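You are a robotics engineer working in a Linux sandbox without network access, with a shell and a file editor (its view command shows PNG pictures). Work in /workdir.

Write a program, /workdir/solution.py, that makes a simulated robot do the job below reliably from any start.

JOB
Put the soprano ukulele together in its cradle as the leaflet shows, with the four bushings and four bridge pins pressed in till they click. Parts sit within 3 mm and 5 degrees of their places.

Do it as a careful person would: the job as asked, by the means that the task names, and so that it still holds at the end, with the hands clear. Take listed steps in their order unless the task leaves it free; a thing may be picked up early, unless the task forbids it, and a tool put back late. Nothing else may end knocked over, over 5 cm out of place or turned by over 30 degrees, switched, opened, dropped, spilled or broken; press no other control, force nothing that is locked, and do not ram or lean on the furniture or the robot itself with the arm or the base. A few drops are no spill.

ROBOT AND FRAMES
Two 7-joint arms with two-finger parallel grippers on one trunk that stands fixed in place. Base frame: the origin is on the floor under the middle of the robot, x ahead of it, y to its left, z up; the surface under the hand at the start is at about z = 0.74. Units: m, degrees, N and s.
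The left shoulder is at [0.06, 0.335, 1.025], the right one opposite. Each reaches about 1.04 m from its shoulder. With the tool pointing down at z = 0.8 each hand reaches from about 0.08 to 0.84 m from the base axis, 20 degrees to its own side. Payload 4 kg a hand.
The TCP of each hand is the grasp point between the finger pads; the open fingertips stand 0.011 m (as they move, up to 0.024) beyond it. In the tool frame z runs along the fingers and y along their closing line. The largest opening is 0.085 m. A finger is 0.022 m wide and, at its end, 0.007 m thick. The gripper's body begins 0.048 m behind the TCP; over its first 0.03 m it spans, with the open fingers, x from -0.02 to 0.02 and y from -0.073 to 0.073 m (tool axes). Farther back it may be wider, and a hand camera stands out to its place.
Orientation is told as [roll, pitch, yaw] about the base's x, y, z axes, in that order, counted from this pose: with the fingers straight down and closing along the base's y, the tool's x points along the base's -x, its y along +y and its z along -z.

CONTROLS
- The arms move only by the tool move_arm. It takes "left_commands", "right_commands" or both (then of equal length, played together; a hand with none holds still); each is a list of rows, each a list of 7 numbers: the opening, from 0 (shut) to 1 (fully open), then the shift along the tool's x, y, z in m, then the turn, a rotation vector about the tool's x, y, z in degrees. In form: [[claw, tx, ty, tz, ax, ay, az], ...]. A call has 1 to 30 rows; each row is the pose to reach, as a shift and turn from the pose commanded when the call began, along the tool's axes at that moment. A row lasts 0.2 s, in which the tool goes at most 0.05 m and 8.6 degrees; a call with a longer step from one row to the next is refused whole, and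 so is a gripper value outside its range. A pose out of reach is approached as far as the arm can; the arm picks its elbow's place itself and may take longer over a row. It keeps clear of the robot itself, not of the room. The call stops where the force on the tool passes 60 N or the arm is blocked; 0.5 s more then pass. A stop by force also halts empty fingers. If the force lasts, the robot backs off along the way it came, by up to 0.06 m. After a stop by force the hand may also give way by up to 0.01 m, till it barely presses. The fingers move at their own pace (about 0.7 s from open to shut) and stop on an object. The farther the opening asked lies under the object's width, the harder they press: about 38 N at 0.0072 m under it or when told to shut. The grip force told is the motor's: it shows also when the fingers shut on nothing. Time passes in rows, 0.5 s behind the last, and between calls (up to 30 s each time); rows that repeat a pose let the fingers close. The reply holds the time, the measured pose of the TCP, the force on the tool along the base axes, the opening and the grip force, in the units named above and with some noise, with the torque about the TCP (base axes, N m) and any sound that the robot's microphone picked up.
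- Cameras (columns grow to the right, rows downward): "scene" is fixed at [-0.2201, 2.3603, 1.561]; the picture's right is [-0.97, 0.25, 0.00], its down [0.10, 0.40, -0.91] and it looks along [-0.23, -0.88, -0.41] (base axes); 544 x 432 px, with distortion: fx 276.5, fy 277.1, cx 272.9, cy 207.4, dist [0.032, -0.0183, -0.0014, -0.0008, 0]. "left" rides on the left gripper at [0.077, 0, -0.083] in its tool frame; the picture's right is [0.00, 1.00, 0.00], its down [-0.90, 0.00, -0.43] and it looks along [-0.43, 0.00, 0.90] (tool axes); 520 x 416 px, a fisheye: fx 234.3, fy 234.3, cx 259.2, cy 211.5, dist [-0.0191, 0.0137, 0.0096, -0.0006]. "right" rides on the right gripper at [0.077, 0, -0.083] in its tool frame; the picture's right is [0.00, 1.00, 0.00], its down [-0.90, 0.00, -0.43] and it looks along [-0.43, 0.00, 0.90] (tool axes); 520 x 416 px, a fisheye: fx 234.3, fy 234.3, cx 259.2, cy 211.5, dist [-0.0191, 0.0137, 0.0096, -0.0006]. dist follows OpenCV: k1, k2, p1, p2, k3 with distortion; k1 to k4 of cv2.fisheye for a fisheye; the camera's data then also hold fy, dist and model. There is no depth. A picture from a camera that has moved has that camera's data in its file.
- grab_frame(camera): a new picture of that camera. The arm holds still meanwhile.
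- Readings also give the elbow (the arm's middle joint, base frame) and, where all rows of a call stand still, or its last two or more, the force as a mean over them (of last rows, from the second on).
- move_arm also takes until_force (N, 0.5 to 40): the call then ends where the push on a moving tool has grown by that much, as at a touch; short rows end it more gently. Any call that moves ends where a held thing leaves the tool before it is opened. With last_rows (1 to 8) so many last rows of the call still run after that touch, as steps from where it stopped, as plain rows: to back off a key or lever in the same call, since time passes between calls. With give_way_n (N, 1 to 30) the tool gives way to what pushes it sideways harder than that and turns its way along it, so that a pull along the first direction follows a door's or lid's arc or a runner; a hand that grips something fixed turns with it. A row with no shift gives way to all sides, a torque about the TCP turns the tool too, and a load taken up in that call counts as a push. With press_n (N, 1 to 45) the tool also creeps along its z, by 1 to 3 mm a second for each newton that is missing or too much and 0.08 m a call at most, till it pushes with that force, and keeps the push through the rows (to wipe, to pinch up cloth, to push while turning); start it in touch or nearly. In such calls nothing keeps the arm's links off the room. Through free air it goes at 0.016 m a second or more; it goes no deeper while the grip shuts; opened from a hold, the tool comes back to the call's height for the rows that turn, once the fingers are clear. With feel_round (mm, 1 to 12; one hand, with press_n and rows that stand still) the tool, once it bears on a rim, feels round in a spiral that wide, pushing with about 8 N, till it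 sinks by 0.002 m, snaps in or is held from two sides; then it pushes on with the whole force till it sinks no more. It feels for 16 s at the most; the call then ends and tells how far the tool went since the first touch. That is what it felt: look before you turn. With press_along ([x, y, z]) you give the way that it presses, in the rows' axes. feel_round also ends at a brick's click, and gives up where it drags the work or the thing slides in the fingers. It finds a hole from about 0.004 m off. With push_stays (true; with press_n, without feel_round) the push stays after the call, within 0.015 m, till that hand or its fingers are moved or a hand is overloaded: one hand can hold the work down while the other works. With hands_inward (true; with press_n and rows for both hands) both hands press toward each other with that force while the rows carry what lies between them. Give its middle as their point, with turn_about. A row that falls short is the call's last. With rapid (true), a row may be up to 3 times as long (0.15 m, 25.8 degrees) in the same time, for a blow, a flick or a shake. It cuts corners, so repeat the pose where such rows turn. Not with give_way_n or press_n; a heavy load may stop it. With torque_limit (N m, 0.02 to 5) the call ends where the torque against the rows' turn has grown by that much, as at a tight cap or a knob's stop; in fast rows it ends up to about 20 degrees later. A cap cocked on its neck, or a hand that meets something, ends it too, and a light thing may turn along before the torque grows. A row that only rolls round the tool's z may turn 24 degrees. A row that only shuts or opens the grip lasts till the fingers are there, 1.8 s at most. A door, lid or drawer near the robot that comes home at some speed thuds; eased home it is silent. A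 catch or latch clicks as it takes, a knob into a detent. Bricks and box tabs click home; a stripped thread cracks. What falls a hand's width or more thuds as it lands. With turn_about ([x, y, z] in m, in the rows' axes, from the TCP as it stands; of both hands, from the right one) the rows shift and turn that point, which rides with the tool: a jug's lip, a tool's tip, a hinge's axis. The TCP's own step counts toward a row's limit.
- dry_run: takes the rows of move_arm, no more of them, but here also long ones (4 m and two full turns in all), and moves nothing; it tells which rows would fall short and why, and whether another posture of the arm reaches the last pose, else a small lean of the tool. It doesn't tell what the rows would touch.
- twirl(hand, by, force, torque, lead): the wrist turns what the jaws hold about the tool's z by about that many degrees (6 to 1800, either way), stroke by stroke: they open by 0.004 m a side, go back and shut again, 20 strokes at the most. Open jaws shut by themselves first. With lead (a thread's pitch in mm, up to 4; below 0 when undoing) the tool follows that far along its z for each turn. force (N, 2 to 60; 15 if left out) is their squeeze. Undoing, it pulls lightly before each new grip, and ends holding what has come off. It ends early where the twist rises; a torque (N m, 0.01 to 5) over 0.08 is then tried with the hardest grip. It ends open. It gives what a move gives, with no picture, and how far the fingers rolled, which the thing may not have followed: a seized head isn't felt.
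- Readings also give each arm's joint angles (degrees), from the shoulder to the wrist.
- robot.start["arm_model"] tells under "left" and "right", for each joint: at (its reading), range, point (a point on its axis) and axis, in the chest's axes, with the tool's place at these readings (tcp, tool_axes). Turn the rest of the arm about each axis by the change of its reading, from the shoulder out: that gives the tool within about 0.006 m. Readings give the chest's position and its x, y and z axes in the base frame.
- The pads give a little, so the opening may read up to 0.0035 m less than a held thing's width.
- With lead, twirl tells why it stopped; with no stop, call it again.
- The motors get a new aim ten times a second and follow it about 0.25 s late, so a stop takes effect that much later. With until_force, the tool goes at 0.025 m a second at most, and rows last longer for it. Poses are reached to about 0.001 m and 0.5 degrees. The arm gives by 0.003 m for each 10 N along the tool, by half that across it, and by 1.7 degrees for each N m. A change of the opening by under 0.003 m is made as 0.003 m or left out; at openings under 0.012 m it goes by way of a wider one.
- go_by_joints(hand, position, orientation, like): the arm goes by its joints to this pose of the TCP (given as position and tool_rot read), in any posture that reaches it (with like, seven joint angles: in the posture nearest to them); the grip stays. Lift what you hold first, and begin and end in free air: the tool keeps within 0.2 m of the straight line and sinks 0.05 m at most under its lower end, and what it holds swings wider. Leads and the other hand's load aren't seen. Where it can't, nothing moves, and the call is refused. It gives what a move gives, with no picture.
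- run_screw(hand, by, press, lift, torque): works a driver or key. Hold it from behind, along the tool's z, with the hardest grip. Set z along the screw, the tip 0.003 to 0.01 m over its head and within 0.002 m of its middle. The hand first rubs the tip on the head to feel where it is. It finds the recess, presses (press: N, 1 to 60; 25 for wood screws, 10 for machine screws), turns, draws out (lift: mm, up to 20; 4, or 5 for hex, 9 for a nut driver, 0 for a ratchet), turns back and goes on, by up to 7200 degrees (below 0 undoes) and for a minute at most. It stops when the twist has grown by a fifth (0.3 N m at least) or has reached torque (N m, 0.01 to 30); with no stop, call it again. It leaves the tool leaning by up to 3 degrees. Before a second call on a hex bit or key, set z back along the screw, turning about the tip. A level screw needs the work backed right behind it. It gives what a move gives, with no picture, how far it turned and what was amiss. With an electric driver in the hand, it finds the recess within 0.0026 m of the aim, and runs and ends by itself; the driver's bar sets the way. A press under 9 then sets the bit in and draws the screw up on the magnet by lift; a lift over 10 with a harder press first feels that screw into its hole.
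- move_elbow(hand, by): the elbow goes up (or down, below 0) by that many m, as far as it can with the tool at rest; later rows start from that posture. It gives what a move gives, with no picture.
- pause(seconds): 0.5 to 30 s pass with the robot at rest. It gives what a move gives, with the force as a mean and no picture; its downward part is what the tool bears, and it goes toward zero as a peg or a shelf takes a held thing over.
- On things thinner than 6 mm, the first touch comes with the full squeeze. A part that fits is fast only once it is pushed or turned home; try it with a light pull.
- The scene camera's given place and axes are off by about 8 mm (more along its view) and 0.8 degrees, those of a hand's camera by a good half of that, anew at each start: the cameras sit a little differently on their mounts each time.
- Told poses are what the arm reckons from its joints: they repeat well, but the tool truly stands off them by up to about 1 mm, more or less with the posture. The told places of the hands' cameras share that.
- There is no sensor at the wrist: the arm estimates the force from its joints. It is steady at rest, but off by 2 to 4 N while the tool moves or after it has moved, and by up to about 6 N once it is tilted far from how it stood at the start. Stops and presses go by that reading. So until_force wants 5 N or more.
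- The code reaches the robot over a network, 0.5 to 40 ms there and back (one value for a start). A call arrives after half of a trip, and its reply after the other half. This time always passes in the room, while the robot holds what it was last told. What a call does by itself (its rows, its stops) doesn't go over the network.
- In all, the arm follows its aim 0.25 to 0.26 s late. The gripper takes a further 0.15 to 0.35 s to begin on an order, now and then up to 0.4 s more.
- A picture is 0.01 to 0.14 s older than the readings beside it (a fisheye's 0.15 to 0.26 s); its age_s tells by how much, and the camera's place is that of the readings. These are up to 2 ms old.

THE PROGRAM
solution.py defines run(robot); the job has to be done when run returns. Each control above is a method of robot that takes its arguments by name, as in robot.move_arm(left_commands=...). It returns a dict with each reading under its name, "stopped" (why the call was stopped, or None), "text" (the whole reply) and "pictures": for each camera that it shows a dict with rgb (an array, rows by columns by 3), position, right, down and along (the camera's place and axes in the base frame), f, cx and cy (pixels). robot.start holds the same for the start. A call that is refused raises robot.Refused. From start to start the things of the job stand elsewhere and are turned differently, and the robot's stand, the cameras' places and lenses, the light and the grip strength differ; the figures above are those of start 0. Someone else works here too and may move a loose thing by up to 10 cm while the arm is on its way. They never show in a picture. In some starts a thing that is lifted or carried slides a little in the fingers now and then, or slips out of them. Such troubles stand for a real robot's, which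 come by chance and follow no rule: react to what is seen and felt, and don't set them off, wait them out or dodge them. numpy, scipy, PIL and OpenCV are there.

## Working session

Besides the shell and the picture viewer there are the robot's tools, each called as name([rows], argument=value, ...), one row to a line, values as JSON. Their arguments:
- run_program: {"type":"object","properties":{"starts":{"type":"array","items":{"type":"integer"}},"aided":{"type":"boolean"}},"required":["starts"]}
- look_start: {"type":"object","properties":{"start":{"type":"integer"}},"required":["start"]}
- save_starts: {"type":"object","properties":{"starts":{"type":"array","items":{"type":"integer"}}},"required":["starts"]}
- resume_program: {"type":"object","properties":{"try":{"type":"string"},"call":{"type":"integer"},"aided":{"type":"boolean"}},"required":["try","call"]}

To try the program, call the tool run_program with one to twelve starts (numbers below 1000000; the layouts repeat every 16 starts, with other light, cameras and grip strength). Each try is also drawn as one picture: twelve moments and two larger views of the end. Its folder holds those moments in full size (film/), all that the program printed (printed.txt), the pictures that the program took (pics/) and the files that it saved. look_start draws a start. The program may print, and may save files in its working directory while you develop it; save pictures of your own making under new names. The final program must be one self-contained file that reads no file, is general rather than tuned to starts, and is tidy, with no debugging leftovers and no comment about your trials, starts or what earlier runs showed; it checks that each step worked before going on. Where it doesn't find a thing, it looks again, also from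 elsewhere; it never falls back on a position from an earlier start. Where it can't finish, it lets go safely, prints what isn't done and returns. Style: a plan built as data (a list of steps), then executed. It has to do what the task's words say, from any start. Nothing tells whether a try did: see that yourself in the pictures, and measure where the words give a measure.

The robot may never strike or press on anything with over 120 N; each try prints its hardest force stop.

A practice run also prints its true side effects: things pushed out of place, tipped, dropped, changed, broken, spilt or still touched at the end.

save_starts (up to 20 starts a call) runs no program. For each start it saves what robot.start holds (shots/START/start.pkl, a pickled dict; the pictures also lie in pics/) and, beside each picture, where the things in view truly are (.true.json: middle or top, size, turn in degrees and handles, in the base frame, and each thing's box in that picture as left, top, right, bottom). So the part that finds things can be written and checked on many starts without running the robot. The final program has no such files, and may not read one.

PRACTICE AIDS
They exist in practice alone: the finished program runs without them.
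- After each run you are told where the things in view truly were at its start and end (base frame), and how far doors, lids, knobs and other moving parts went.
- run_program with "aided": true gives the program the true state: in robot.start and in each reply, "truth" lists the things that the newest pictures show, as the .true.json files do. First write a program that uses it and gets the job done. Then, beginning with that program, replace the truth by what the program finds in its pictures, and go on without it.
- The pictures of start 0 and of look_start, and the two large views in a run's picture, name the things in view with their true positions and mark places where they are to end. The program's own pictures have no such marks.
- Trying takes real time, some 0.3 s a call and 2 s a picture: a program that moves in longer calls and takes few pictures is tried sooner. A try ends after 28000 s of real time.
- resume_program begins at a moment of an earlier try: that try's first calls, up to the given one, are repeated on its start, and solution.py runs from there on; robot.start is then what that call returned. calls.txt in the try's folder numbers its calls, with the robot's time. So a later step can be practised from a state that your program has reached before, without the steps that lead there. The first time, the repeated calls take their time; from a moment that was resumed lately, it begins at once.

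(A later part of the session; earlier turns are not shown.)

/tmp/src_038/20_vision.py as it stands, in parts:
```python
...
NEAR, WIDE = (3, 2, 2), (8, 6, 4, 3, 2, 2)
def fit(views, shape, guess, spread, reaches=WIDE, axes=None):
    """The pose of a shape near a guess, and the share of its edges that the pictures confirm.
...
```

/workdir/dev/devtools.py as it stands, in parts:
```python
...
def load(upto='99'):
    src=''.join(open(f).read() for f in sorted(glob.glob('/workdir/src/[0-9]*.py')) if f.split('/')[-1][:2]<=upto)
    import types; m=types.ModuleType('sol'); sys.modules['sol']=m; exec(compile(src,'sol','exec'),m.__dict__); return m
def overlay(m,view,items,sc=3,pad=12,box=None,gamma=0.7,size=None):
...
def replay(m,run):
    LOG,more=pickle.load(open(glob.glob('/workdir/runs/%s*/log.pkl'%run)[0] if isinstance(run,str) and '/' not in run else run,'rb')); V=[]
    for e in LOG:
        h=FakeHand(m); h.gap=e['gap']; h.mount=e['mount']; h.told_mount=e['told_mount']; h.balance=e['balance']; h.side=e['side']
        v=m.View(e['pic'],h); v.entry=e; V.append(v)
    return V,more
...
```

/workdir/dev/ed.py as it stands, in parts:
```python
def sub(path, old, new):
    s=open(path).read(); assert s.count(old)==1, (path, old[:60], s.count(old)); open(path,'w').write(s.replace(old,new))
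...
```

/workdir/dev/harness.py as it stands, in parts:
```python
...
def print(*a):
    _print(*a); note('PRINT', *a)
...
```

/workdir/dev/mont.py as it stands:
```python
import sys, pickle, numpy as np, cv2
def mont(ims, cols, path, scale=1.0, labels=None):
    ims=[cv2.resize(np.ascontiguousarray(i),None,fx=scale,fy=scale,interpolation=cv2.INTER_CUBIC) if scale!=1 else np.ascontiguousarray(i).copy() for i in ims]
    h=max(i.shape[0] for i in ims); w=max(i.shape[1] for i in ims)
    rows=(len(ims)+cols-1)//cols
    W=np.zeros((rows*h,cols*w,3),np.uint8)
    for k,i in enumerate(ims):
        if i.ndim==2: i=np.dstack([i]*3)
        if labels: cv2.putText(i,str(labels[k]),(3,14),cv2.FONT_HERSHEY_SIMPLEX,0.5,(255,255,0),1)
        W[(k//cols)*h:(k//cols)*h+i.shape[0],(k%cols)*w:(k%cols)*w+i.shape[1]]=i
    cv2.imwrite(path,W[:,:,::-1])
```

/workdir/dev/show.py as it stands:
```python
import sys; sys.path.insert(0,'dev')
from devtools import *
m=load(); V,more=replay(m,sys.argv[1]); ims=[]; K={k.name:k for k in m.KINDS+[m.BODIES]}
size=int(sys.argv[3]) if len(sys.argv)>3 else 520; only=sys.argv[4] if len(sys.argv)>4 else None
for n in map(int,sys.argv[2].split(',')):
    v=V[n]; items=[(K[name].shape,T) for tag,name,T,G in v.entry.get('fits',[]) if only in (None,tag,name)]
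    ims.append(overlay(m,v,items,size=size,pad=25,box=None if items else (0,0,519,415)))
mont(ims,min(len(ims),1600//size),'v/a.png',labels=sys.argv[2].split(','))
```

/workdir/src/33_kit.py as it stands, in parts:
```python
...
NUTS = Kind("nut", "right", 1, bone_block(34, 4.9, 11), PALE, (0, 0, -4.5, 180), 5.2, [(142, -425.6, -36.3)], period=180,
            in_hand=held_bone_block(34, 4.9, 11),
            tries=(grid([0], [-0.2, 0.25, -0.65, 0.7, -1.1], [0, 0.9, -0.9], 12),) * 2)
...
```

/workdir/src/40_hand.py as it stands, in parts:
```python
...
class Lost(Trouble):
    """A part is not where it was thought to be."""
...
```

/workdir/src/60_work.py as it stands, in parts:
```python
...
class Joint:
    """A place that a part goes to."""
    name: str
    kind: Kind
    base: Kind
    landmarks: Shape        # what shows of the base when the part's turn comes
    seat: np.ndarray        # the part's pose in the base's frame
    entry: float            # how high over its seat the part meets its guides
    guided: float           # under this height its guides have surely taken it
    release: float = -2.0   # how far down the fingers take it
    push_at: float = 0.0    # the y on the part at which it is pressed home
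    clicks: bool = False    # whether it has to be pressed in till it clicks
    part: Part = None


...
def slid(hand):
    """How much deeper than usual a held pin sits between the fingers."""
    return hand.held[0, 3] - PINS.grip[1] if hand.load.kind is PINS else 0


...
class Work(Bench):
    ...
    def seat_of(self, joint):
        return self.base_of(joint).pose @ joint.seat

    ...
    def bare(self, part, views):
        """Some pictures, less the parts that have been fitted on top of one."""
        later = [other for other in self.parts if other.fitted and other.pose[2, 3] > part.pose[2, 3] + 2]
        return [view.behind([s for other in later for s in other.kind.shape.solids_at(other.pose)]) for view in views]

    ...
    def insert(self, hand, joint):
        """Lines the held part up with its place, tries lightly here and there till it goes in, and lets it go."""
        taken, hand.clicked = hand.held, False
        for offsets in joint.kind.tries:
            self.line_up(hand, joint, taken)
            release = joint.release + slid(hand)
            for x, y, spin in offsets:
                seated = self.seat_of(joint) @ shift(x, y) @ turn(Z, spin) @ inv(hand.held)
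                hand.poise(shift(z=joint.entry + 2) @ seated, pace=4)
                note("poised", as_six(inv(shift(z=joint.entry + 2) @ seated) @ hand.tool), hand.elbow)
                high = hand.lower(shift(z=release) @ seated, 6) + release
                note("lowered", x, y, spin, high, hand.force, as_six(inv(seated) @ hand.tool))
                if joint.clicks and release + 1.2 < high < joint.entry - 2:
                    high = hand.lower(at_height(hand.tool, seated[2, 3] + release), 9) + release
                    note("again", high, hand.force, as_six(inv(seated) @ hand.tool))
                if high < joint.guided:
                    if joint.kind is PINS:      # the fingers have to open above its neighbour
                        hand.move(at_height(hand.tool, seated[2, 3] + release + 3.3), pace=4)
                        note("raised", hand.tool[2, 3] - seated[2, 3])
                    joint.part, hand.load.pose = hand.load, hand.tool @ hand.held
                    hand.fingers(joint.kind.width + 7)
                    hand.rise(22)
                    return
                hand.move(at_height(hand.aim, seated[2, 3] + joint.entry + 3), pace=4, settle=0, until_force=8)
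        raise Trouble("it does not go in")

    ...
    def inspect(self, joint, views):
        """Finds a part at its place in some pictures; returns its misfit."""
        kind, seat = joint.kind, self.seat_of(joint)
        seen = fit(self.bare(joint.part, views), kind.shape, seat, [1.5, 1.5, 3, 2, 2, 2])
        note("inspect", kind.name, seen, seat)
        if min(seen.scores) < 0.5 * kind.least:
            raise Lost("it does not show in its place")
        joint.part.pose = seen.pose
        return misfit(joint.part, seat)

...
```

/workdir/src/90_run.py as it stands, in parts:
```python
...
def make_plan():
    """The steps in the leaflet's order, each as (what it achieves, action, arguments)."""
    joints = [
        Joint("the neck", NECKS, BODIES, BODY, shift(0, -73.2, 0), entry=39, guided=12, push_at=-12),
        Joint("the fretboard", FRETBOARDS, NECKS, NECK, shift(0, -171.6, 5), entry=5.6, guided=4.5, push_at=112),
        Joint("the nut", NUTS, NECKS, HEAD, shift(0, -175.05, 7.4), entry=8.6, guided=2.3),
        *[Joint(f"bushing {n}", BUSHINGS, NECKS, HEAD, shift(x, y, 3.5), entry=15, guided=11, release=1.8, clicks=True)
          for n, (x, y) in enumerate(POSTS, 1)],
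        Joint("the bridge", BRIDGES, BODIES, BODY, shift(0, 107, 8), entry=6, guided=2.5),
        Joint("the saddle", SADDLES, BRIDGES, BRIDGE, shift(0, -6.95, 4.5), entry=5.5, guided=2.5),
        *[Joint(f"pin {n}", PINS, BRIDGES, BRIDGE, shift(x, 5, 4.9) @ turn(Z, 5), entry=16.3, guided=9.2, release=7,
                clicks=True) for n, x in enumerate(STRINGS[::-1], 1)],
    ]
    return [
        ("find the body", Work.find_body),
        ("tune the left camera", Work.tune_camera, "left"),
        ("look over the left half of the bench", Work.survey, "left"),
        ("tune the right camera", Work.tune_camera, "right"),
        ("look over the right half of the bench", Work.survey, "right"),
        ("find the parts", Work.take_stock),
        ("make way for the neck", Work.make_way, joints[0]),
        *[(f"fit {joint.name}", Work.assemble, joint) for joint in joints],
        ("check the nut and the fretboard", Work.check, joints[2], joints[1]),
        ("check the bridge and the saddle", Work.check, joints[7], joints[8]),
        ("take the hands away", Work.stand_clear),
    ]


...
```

```bash
cd /workdir; python3 dev/show.py runs/040_start1 32,33 700; sed -n '/step 9/,/step 10/p' runs/040_start1/notes.txt | cut -c1-170 | head -60
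```

```text
 129  195.5 ==== step 9 fit the nut real 112
 135  208.8 examine nut [ 0.22 -0.02  0.07  0.    0.    0.67] [1.] #28
 138  211.9 examine nut [-0.03  0.05 -0.07  0.   -0.04 -0.25] [1.   0.95] #29
 141  216.2 grip 5.10 -0.40
 145  222.0 hold nut [-0.97 -0.    0.08  0.    0.11  0.  ] [0.18] #30
 150  226.5 hold nut [-0.14 -0.   -0.04 -0.   -0.04  0.  ] [1.] #31
 150  226.5 base neck [-0.17  0.04 -0.01  0.03 -0.01  0.07] [0.96 0.63] #31
 154  230.5 poised [-0.04  0.5  -0.02 -0.13  0.07  0.  ] 1318.10
 155  232.5 lowered 0 -0.20 0 3.02 [-2.5  0.4 -0.2] [ 0.14 -0.9  -3.02  0.27 -0.03  0.  ]
 160  237.5 poised [ 0.34 -0.35  0.29 -0.13  0.07  0.  ] 1318.00
 161  239.9 lowered 0 0.25 0 2.42 [ 0.7 -1.5 -0.5] [ 0.22 -0.55 -2.42 -0.13  0.17  0.  ]
 166  245.0 poised [ 0.04 -0.21  0.38 -0.14 -0.33  0.4 ] 1316.80
 167  247.5 lowered 0 -0.20 0.90 2.22 [-4.2 -1.9  5.5] [-0.08 -0.51 -2.23 -0.02  0.17 -0.2 ]
 175  254.6 base neck [-0.14  0.61 -0.01  0.03 -0.03  0.06] [0.63 0.84] #33
 175  254.6 inspect nut [ 0.02 -0.25  0.74  0.04  0.34  0.18] [0.17 1.  ] #33
 175  254.6 PRINT The nut: it does not show in its place.
 175  254.6 TROUBLE [ -59.5  -247.67   51.69 -179.73    0.17    0.08]
 183  266.9 SEARCH ['nut [  -0. -247.    4.] yaw -180 sure 0.48'] truth {(1, -248, 2): (0, 0)} #35 real 5
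 186  275.2 examine nut [-0.72 -0.34 -0.04 -0.    0.01 -0.18] [1.] #36
 189  278.0 examine nut [-0.11 -0.13 -0.09 -0.    0.03 -0.17] [1.   0.85] #37
 189  278.0 recognise [(0, array([1.  , 0.82]))]
 189  278.0 BELIEF nut [   1. -247.    3.] yaw 180 sure 0.48 truth ((1, -248, 2), (0, 0)) #37
 192  282.4 grip 5.10 0.52
 196  286.6 hold nut [ 0.39  0.    0.03 -0.    0.02  0.  ] [0.39] #38
 202  292.0 hold nut [ 0.27 -0.    0.1  -0.    0.14 -0.  ] [0.98] #39
 202  292.0 base neck [-0.09 -0.6  -0.19  0.08 -0.02 -0.02] [0.93 0.62] #39
 206  296.2 poised [ 0.44 -0.2  -0.29 -0.08  0.1  -0.06] 1311.90
 207  298.4 lowered 0 -0.20 0 5.49 [-0.9  0.8  1. ] [ 0.15  0.49 -5.49  0.42 -0.3  -0.06]
 212  303.1 poised [ 0.54 -0.25  0.31 -0.08 -0.3  -0.06] 1310.00
 213  305.2 lowered 0 0.25 0 5.39 [-1.   0.9  2. ] [-0.56  0.34 -5.39 -0.08 -0.3  -0.06]
 218  310.0 poised [-0.45 -0.51  0.31 -0.18  0.3  -0.16] 1312.90
 219  312.1 lowered 0 -0.20 0.90 5.19 [0.3 0.2 1.6] [-0.05 -0.71 -5.19 -0.18  0.2  -0.16]
 224  316.9 poised [ 0.35  0.05 -0.09 -0.08  0.3  -0.06] 1313.00
 225  319.0 lowered 0 -0.65 0 5.39 [-2.1 -1.6  1.2] [ 0.54 -0.26 -5.39 -0.08 -0.2  -0.06]
 230  323.8 poised [-0.17  0.94 -0.69  0.12  0.    0.04] 1313.00
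 231  325.5 lowered 0 0.25 0.90 5.19 [-0.3  0.2  1. ] [ 0.33  0.74 -5.19  0.12  0.    0.04]
 236  330.2 poised [-0.66  0.   -0.88 -0.08  0.   -0.06] 1312.90
 237  332.9 lowered 0 0.70 0 1.69 [-1.3  1.7  1.4] [ 0.34 -0.5  -1.68 -0.08  0.1  -0.06]
 244  339.4 base neck [ 0.12  0.19  0.01  0.07 -0.02  0.05] [0.71 0.9 ] #41
 244  339.4 inspect nut [-0.46 -0.01  0.71 -0.02 -0.99  0.06] [1. 1.] #41
 244  339.4 misfit 0.36 0.71 0.99
 244  339.4 ==== step 10 fit bushing 1 real 187Traceback (most recent call last):
  File "/workdir/dev/show.py", line 3, in <module>
    m=load(); V,more=replay(m,sys.argv[1]); ims=[]; K={k.name:k for k in m.KINDS+[m.BODIES]}
                     ~~~~~~^^^^^^^^^^^^^^^
  File "/workdir/dev/devtools.py", line 72, in replay
    LOG,more=pickle.load(open(glob.glob('/workdir/runs/%s*/log.pkl'%run)[0] if isinstance(run,str) and '/' not in run else run,'rb')); V=[]
                         ~~~~^^^^^^^^^^^^^^^^^^^^^^^^^^^^^^^^^^^^^^^^^^^^^^^^^^^^^^^^^^^^^^^^^^^^^^^^^^^^^^^^^^^^^^^^^^^^^^^^^^^^^^^
IsADirectoryError: [Errno 21] Is a directory: 'runs/040_start1'
```

View /workdir/v/a.png

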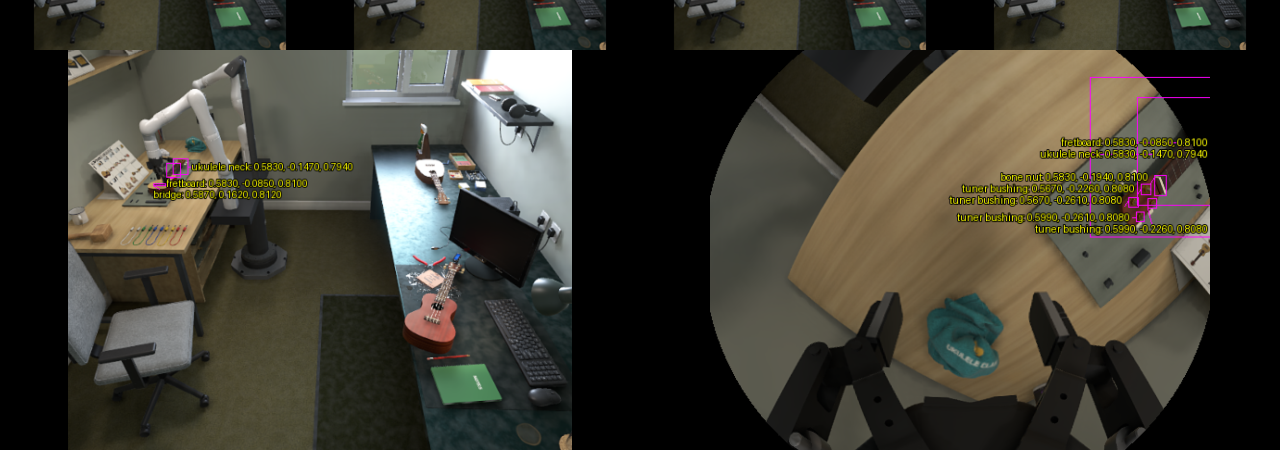

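```bash
cd /workdir; python3 - <<'E'
import sys; sys.path.insert(0,'dev')
from devtools import *
m=load(); V,more=replay(m,'040_start1'); ims=[]
T=[f for f in V[33].entry['fits'] if f[0]=='inspect'][0][2]
for n in (32,33):
    ims.append(overlay(m,V[n],[(m.NUTS.shape,T)],size=700,pad=25))
mont(ims,2,'v/a.png',labels=['32','33'])
E
```

```text
Traceback (most recent call last):
  File "<stdin>", line 4, in <module>
KeyError: 'fits'
```

View /workdir/v/a.png

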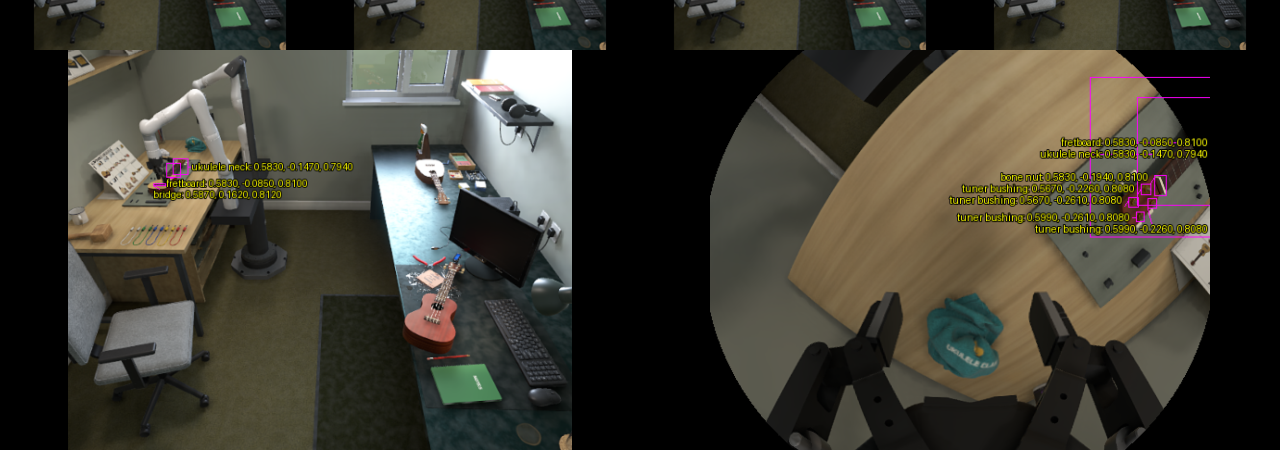

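```bash
cd /workdir; sed -n 60,100p dev/devtools.py; python3 - <<'E'
import sys; sys.path.insert(0,'dev')
from devtools import *
m=load(); V,more=replay(m,'040_start1'); ims=[]
for n in range(28,42): print(n,[f[:2] for f in V[n].entry.get('fits',[])], V[n].gap)
E
```

```text
class FakeRobot:
    def __init__(s,k): s.start=pickle.load(open('/workdir/shots/%d/start.pkl'%k,'rb'))
def start_truth(k):
    import json; out={}
    for c in ('scene','left','right'):
        for t in json.load(open('/workdir/shots/%d/pics/000_%s.true.json'%(k,c)))['things']:
            if t['centre'] not in [u['centre'] for u in out.get(t['name'],[])]: out.setdefault(t['name'],[]).append(t)
    return out
def true_body(m,k):
    b=np.array(start_truth(k)['soprano ukulele body'][0]['centre'])*1000
    return m.shift(b[0],b[1]-44.4,b[2]+24.2)
def replay(m,run):
    LOG,more=pickle.load(open(glob.glob('/workdir/runs/%s*/log.pkl'%run)[0] if isinstance(run,str) and '/' not in run else run,'rb')); V=[]
    for e in LOG:
        h=FakeHand(m); h.gap=e['gap']; h.mount=e['mount']; h.told_mount=e['told_mount']; h.balance=e['balance']; h.side=e['side']
        v=m.View(e['pic'],h); v.entry=e; V.append(v)
    return V,more
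def surveyed(m,k):
    f=glob.glob('/workdir/runs/01[78]_start%d/log.pkl'%k)[0]; V,more=replay(m,f); things={}
    for v in V:
        for t in v.entry['truth'] or []:
            if t['centre'] not in [u['centre'] for u in things.get(t['name'],[])]: things.setdefault(t['name'],[]).append(t)
    return V,more,things
def ortho(m,views,frame,xr,yr,cell):
    P=m.Plot(frame,xr,yr,cell); best=np.full(P.points.shape[:2],9e9); out=np.zeros(P.points.shape)
    for v in views:
        c,s=v.colours(P.points); d=np.where(s,m.norm((P.points-v.camera[:3,3])[...,:2]),9e9); k=d<best; out[k]=c[k]; best[k]=d[k]
    return np.uint8(255*np.clip(out/255,0,1)**0.7)
28 [('examine', 'nut')] 17.0
29 [('examine', 'nut')] 17.0
30 [('hold', 'nut')] 5.2
31 [('hold', 'nut'), ('base', 'neck')] 5.2
32 [('hold', 'nut'), ('base', 'neck')] 5.2
33 [] 69.9
34 [('base', 'neck'), ('inspect', 'nut')] 69.9
35 [('examine', 'bushing')] 24.400000000000002
36 [('examine', 'bushing')] 24.400000000000002
37 [('hold', 'bushing')] 12.6
38 [('hold', 'bushing'), ('base', 'neck')] 12.6
39 [] 69.9
40 [('base', 'neck')] 69.9
41 [('examine', 'bushing')] 24.1
```

```bash
cd /workdir; sed -i "s#glob.glob('/workdir/runs/%s\*/log.pkl'%run)\[0\]#sorted(glob.glob('/workdir/runs/%s*/log.pkl'%run),key=len)[0]#" dev/devtools.py; python3 - <<'E'
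import sys; sys.path.insert(0,'dev')
from devtools import *
m=load(); V,more=replay(m,'040_start1'); ims=[]
T=[f for f in V[33].entry['fits'] if f[0]=='inspect'][0][2]
for n in (32,33):
    ims.append(overlay(m,V[n],[(m.NUTS.shape,T)],size=700,pad=25))
mont(ims,2,'v/a.png',labels=['32','33']); print('ok')
E
```

```text
ok
```

View /workdir/v/a.png

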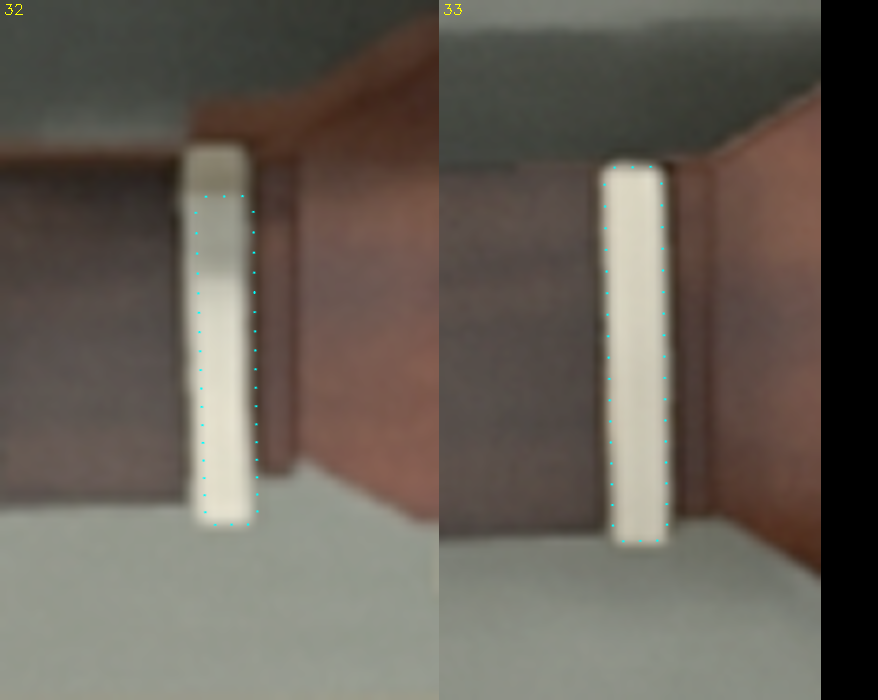

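```bash
cd /workdir; cat dev/ed.py; cat dev/pecks.py; python3 dev/pecks.py 036,038,039,040 nut | cut -c1-220
```

```text
def sub(path, old, new):
    s=open(path).read(); assert s.count(old)==1, (path, old[:60], s.count(old)); open(path,'w').write(s.replace(old,new))
def between(path, a, b, new):
    s=open(path).read(); i=s.index(a); j=s.index(b,i) if b else len(s); open(path,'w').write(s[:i]+new+s[j:])
import sys,glob,re
from collections import defaultdict
D=defaultdict(list)
for pat in sys.argv[1].split(','):
  for f in sorted(glob.glob('/workdir/runs/%s*/notes.txt'%pat)):
    step=None; cur=[]
    for l in list(open(f))+['0 0 ==== step 99 x real']:
        if '==== step' in l:
            if cur: D[step].append(f.split('/')[-2].replace('_start','s')+' '+' '.join(cur))
            step=re.sub(r'\d','',l.split('step')[1].split('real')[0]).replace('fit','').replace('the','').strip(); cur=[]
        elif ' lowered ' in l:
            w=l.split('lowered')[1].split('[')[0].split(); cur.append('(%s)%.1f'%(','.join('%g'%round(float(a),1) for a in w[:-1]),float(w[-1])))
        elif 'PRINT' in l: cur.append('!'+l.split(':')[-1].strip()[:14].replace(' ','_'))
for k,v in D.items():
    if len(sys.argv)>2 and k not in sys.argv[2].split(','): continue
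    print('==',k)
    easy=[x for x in v if len(x.split())==2]
    print('  first try:',len(easy),' '.join(x.split(')')[-1] for x in easy))
    for x in v:
        if x not in easy: print('  ',x[:330])
== nut
  first try: 9 1.8 1.0 1.0 1.0 1.8 1.8 2.3 1.7 2.2
   036s0 (0,0,0)8.0 (0,0.4,0)7.9 (0,0,1)7.9 (0,0.4,1)7.8 (0,-0.4,0)1.9
   036s12 (0,0,0)8.8 (0,0.4,0)1.3
   036s14 (0,0,0)8.4 (0,0.4,0)8.3 (0,0,1)8.4 (0,0.4,1)8.3 (0,-0.4,0)1.1
   036s8 (0,0,0)9.1 (0,0.4,0)4.2 (0,0,1)9.1 (0,0.4,1)9.1 (0,-0.4,0)1.7
   036s9 (0,0,0)7.8 (0,0.4,0)2.9
   038s15 !the_fingers_cl (0,-0.2,0)8.4 (0,0.2,0)8.5 (0,-0.2,0.9)8.5 (0,-0.7,0)0.5
   039s10 (0,-0.2,0)4.8 (0,0.2,0)2.7 (0,-0.2,0.9)4.9 (0,-0.7,0)4.8 (0,0.2,0.9)2.6 (0,0.7,0)8.8 (0,-0.2,-0.9)2.6 (0,-0.7,0.9)4.9 (0,-1.1,0)4.8 (0,0.2,-0.9)2.7 (0,0.7,0.9)8.8 (0,-0.7,-0.9)4.7 (0,-0.2,0)5.1 (0,0.2,0)2.9 (0,
   039s3 (0,-0.2,0)8.3 (0,0.2,0)8.1 (0,-0.2,0.9)3.2 (0,-0.7,0)1.2
   039s4 (0,-0.2,0)4.6 (0,0.2,0)8.6 (0,-0.2,0.9)8.4 (0,-0.7,0)4.6 (0,0.2,0.9)8.5 (0,0.7,0)8.6 (0,-0.2,-0.9)2.1
   039s7 !it_slipped_out (0,-0.2,0)2.5 (0,0.2,0)3.0 (0,-0.2,0.9)2.2
   040s1 (0,-0.2,0)3.0 (0,0.2,0)2.4 (0,-0.2,0.9)2.2 !it_does_not_sh (0,-0.2,0)5.5 (0,0.2,0)5.4 (0,-0.2,0.9)5.2 (0,-0.7,0)5.4 (0,0.2,0.9)5.2 (0,0.7,0)1.7
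```

```bash
cd /workdir; sed -n '/step 9/,/step 10/p' runs/039_start10/notes.txt | grep -v "poised\|  > " | cut -c1-150 | head -50
```

```text
 120  191.9 ==== step 9 fit the nut real 160
 126  205.0 examine nut [-0.02  0.08  0.04 -0.   -0.   -0.32] [0.9] #28
 129  208.1 examine nut [ 0.01 -0.01  0.04  0.   -0.02 -0.23] [0.88 0.77] #29
 132  212.8 grip 5.20 -0.10
 136  218.4 hold nut [-6.17 -0.    0.03  0.    0.06  0.  ] [0.5] #30
 140  222.1 hold nut [-0.28 -0.   -0.17 -0.   -0.27  0.  ] [0.94] #31
 140  222.1 base neck [-1.39  1.56 -0.09  0.11 -0.08  0.  ] [0.92 0.61] #31
 143  224.5 hold nut [-0.25  0.   -0.2  -0.   -0.31 -0.  ] [1.] #32
 143  224.5 base neck [-0.04 -0.24 -0.59  0.11 -0.06  0.01] [0.92 0.63] #32
 148  230.9 lowered 0 -0.20 0 4.83 [-0.2  0.6  1.9] [ 0.36  0.18 -4.83 -0.1  -0.04 -0.02]
 154  238.0 lowered 0 0.25 0 2.73 [-0.1  0.8  2.6] [-0.05  0.13 -2.73 -0.1  -0.04 -0.02]
 160  245.2 lowered 0 -0.20 0.90 4.93 [ 0.2 -0.4  1.4] [ 0.15  0.78 -4.93 -0.1  -0.04 -0.12]
 166  252.2 lowered 0 -0.65 0 4.83 [-2.2  0.   2. ] [ 0.26 -0.27 -4.83 -0.1  -0.04 -0.02]
 172  259.4 lowered 0 0.25 0.90 2.63 [-0.3 -0.5  0.9] [-0.45  0.03 -2.63 -0.1  -0.04  0.08]
 175  263.4 lowered 0 0.70 0 8.83 [-0.5  1.4  1.1] [ 0.09  0.07 -8.83 -0.01  0.06  0.08]
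 179  268.5 lowered 0 -0.20 -0.90 2.63 [-1.4 -1.7  1.5] [-0.06 -0.33 -2.63 -0.01  0.07  0.18]
 185  275.8 lowered 0 -0.65 0.90 4.93 [-2.1  0.7  1.4] [ 0.56 -0.06 -4.93 -0.01  0.26  0.28]
 191  282.9 lowered 0 -1.10 0 4.83 [1.3 0.4 1.1] [ 0.16 -0.22 -4.83 -0.    0.06 -0.02]
 197  290.1 lowered 0 0.25 -0.90 2.73 [ 0.5 -1.4 -0.2] [-0.25  0.03 -2.73 -0.01  0.07 -0.02]
 200  293.9 lowered 0 0.70 0.90 8.83 [-1.6  0.8  1.1] [ 0.39 -0.22 -8.83 -0.    0.06  0.08]
 203  297.8 lowered 0 -0.65 -0.90 4.73 [1.2 0.2 2.2] [-0.24  0.12 -4.73 -0.01 -0.13 -0.02]
 207  301.4 hold nut [-6.21  0.   -0.01 -0.   -0.    0.  ] [0.5] #33
 212  305.9 hold nut [-0.31  0.   -0.19 -0.   -0.29 -0.  ] [1.] #34
 212  305.9 base neck [ 0.13 -0.31 -0.5   0.07 -0.04  0.13] [0.89 0.64] #34
 217  310.2 hold nut [-0.31 -0.   -0.18 -0.   -0.28  0.  ] [1.] #35
 217  310.2 base neck [-0.1  -0.14 -0.9   0.03 -0.03  0.15] [0.88 0.47] #35
 222  316.4 lowered 0 -0.20 0 5.12 [-0.4  0.7  1.6] [ 0.03 -0.21 -5.12  0.07  0.13  0.37]
 225  320.8 lowered 0 0.25 0 2.92 [ 0.5 -0.5  0.6] [-0.38 -0.16 -2.93  0.07 -0.27 -0.13]
 228  325.2 lowered 0 -0.20 0.90 5.22 [-0.7  1.2  1.8] [ 0.03 -0.1  -5.22  0.07  0.22 -0.13]
 234  331.9 lowered 0 -0.65 0 5.22 [-1.5 -0.6  2.7] [ 0.13 -0.66 -5.22  0.07  0.23 -0.03]
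 240  338.8 lowered 0 0.25 0.90 4.82 [-0.8 -0.6  1.9] [-0.07  0.05 -4.82 -0.43 -0.27 -0.13]
 246  346.0 lowered 0 0.70 0 3.12 [-0.5  1.   1.2] [ 0.22  0.1  -3.12  0.07  0.23 -0.03]
 252  353.7 lowered 0 -0.20 -0.90 2.82 [-0.2  0.1  0. ] [ 0.21 -0.42 -2.82  0.07 -0.27  0.07]
 258  360.9 lowered 0 -0.65 0.90 5.02 [0.3 0.7 1.8] [ 0.23 -0.44 -5.02  0.07 -0.27 -0.03]
 261  365.0 lowered 0 -1.10 0 5.22 [ 2.  -1.6  2.8] [-0.18 -0.01 -5.22  0.07  0.23  0.07]
 267  371.7 lowered 0 0.25 -0.90 4.92 [1.4 1.9 2.7] [-0.17  0.04 -4.92  0.07 -0.27  0.17]
 271  376.3 lowered 0 0.70 0.90 9.22 [-3.  -0.1  2.1] [ 0.16 -0.3  -9.22  0.07  0.13 -0.03]
 275  381.3 lowered 0 -0.65 -0.90 5.02 [0.9 0.4 1.5] [ 0.22 -0.27 -5.02  0.27 -0.07 -0.03]
 276  382.3 PRINT The nut: it does not go in.
 276  382.3 TROUBLE [   1.67 -248.9    37.52 -179.7     0.6    -0.32]
 286  396.0 examine nut [ 0.17 -0.39  0.04  0.   -0.   -0.43] [1.] #36
 289  399.2 examine nut [ 0.03 -0.05  0.05 -0.    0.01  0.08] [1.  0.6] #37
 292  403.8 grip 5.20 -0.28
 296  408.6 hold nut [-6.84  0.    0.11  0.    0.28  0.  ] [0.75] #38
 302  414.1 hold nut [-0.38 -0.    0.01  0.    0.05 -0.  ] [1.] #39
 302  414.1 base neck [ 0.07  0.06 -0.64  0.06 -0.05 -0.04] [0.91 0.63] #39
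 307  418.3 hold nut [-0.21  0.   -0.11 -0.   -0.17  0.  ] [1.] #40
 307  418.3 base neck [ 0.12  0.07 -0.4   0.07 -0.05 -0.11] [0.91 0.61] #40
 312  424.7 lowered 0 -0.20 0 4.42 [-0.7  0.3  0.5] [-0.02  0.22 -4.42 -0.07 -0.07  0.32]
 318  432.1 lowered 0 0.25 0 2.52 [-0.1 -0.3  0. ] [ 0.17  0.37 -2.52  0.23 -0.07  0.02]
```

```bash
cd /workdir; python3 dev/pecks.py 038,039,040 neck,board,fretboard,bridge,saddle,bushing,pin | cut -c1-200
```

```text
== bushing
  first try: 46 1.7 2.1 1.6 1.8 1.9 1.7 1.9 1.2 1.8 1.7 1.6 2.0 1.8 2.4 2.2 1.6 2.1 1.8 1.7 1.8 1.7 2.0 2.5 1.4 1.6 1.6 1.5 1.5 1.6 1.9 2.6 1.9 2.2 1.9 2.3 2.1 1.8 1.6 2.0 2.0 2.0 2.1 1.5 2.3 1.5 1.8
   038s15 !DROPPED. (-0.5,0,0)1.6
   038s15 !it_is_not_wher !DROPPED. (-0.5,0,0)2.2
== bridge
  first try: 12 0.0 -0.7 -0.3 -0.1 -0.0 2.1 -0.5 -0.2 0.2 -0.2 0.3 -0.3
== saddle
  first try: 6 0.2 0.8 0.2 -0.1 0.2 0.9
   039s11 (-0.2,0,0)5.0 (-0.2,0.5,0)5.4 (-0.2,0,-0.7)5.0 (-0.2,-0.5,0)0.5
   039s4 !it_slipped_out (-0.2,0,0)0.9
   039s6 (-0.2,0,0)5.1 (-0.2,0.5,0)0.6
   039s7 (-0.2,0,0)4.2 (-0.2,0.5,0)5.1 (-0.2,0,-0.7)4.8 (-0.2,-0.5,0)4.9 (0.6,0,0)3.9 (-0.2,0.5,-0.7)4.9 (-0.2,1,0)4.8 (0.6,0.5,0)4.7 (-0.2,0,0.7)4.6 (-0.2,-0.5,-0.7)0.3
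   040s10 (-0.2,0,0)5.6 (-0.2,0.5,0)0.8
   040s3 (-0.2,0,0)4.7 (-0.2,0.5,0)4.4 (-0.2,0,-0.7)4.6 (-0.2,-0.5,0)4.6 (0.6,0,0)4.6 (-0.2,0.5,-0.7)0.1
== pin
  first try: 26 11.8 12.1 11.8 10.5 9.0 10.4 10.6 10.6 10.8 11.5 11.1 10.7 10.8 8.4 7.5 8.7 7.8 8.7 7.3 12.4 7.8 7.2 7.3 9.8 8.1 8.0
   038s15 !DROPPED. !DROPPED. (0,0.8,0)12.9 !it_does_not_cl !it_is_not_wher (0,0.8,0)11.2
   038s15 !there_is_no_ro !there_is_no_ro !there_is_no_ro !it_is_not_wher !there_is_no_ro !there_is_no_ro !there_is_no_ro !there_is_no_ro !there_is_no_ro !there_is_no_ro !1206_1984.8_PR
   039s10 (0,0.8,0)10.9 !it_is_not_in_i (0,0.8,0)11.4
   039s10 (0,0.8,0)11.0 !it_is_not_in_i (0,0.8,0)10.8
   039s10 (0,0.8,0)17.1 (0,1.7,0)11.7
   039s10 !it_is_not_wher (0,0.8,0)16.7 (0,1.7,0)11.8
   039s11 !it_slipped_out (0,0.8,0)10.5
   039s2 (0,0.8,0)10.3 !it_is_not_in_i (0,0.8,0)10.0
   039s2 !there_is_no_ro !there_is_no_ro !there_is_no_ro !the_fingers_cl (0,0.8,0)14.1 (0,1.7,0)14.0 (-0,-0.1,0)14.1 (-0.8,1.2,0)14.1 (0.8,0.3,0)14.3 (-0.8,0.3,0)14.1 (0.8,1.2,0)14.2 (0,0.8,0)13.7 (1.
   039s2 (0,0.8,0)11.1 !it_is_not_in_i !there_is_no_ro (0,0.8,0)16.0 (0,1.7,0)10.1
   039s3 (0,0.8,0)10.8 !it_is_not_in_i (0,0.8,0)10.3
   039s3 (0,0.8,0)10.6 !it_is_not_in_i (0,0.8,0)11.5
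   039s6 (0,0.8,0)15.5 (0,1.7,0)15.5 (-0,-0.1,0)15.7 (-0.8,1.2,0)15.6 (0.8,0.3,0)11.1 !it_is_not_in_i (0,0.8,0)15.8 (0,1.7,0)15.7 (-0,-0.1,0)15.8 (-0.8,1.2,0)15.8 (0.8,0.3,0)11.0 !it_is_not_in_i (0,0.
   039s6 (0,0.8,0)11.9 !it_is_not_in_i (0,0.8,0)10.8
   039s6 (0,0.8,0)15.4 (0,1.7,0)15.2 (-0,-0.1,0)15.2 (-0.8,1.2,0)15.3 (0.8,0.3,0)15.2 (-0.8,0.3,0)15.4 (0.8,1.2,0)15.2 (0,0.8,0)43.0 (1.3,0.8,0)44.3 (-1.3,0.8,0)45.0 (0.7,1.9,0)46.1 (-0.7,-0.3,0)45.0 
   039s7 !something_is_i (0,0.8,0)11.0
   039s7 !something_is_i !something_is_i !it_is_not_wher !something_is_i !something_is_i !something_is_i !something_is_i !something_is_i !something_is_i !something_is_i !it_went_wrong_ !something_is_i
   040s6 (0,0.8,0)16.4 (0,1.7,0)7.8
   040s6 (0,0.8,0)16.1 (0,1.7,0)10.0
   040s6 (0,0.8,0)16.9 (0,1.7,0)8.9
== neck
  first try: 12 0.5 -0.2 -0.2 -0.3 0.3 0.1 0.1 0.8 0.1 0.0 0.9 0.3
== fretboard
  first try: 11 1.0 0.2 1.3 0.5 0.3 -0.1 2.9 2.3 0.8 0.3 0.1
   039s1 !it_slipped_out !there_is_no_ro !there_is_no_ro !there_is_no_ro !there_is_no_ro !there_is_no_ro !there_is_no_ro !there_is_no_ro !there_is_no_ro !there_is_no_ro !it_went_wrong_ !there_is_no_ro
```

```bash
cd /workdir; python3 - <<'E'
import sys; sys.path.insert(0,'dev')
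from ed import *
p='src/60_work.py'
sub(p,'''    release: float = -2.0 ''','''    drop: float = np.inf    # so they have if it gets this far under the highest rim that it has rested on
    release: float = -2.0 ''')
sub(p,'''            release = joint.release + slid(hand)
''','''            release, rim = joint.release + slid(hand), 0
''')
sub(p,'''                if high < joint.guided:
''','''                rim = max(rim, min(high, joint.entry + 1))
                if high < max(joint.guided, rim - joint.drop):
''')
sub(p,'''        if min(seen.scores) < 0.5 * kind.least:
            raise Lost("it does not show in its place")''','''        if any(fit([view], kind.shape, seen.pose, [0.5, 0.5, 0, 0, 0, 0], NEAR).score < 0.5 * kind.least for view in views):
            raise Lost("it does not show in its place")''')
sub(p,'''        kind, seat = joint.kind, self.seat_of(joint)
        seen = fit(self.bare(joint.part, views), kind.shape''','''        kind, seat, views = joint.kind, self.seat_of(joint), self.bare(joint.part, views)
        seen = fit(views, kind.shape''')
sub('src/90_run.py','entry=8.6, guided=2.3)','entry=8.6, guided=2.3, drop=5.5)')
E
dev/go.sh
```

```text
1999 solution.py
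```

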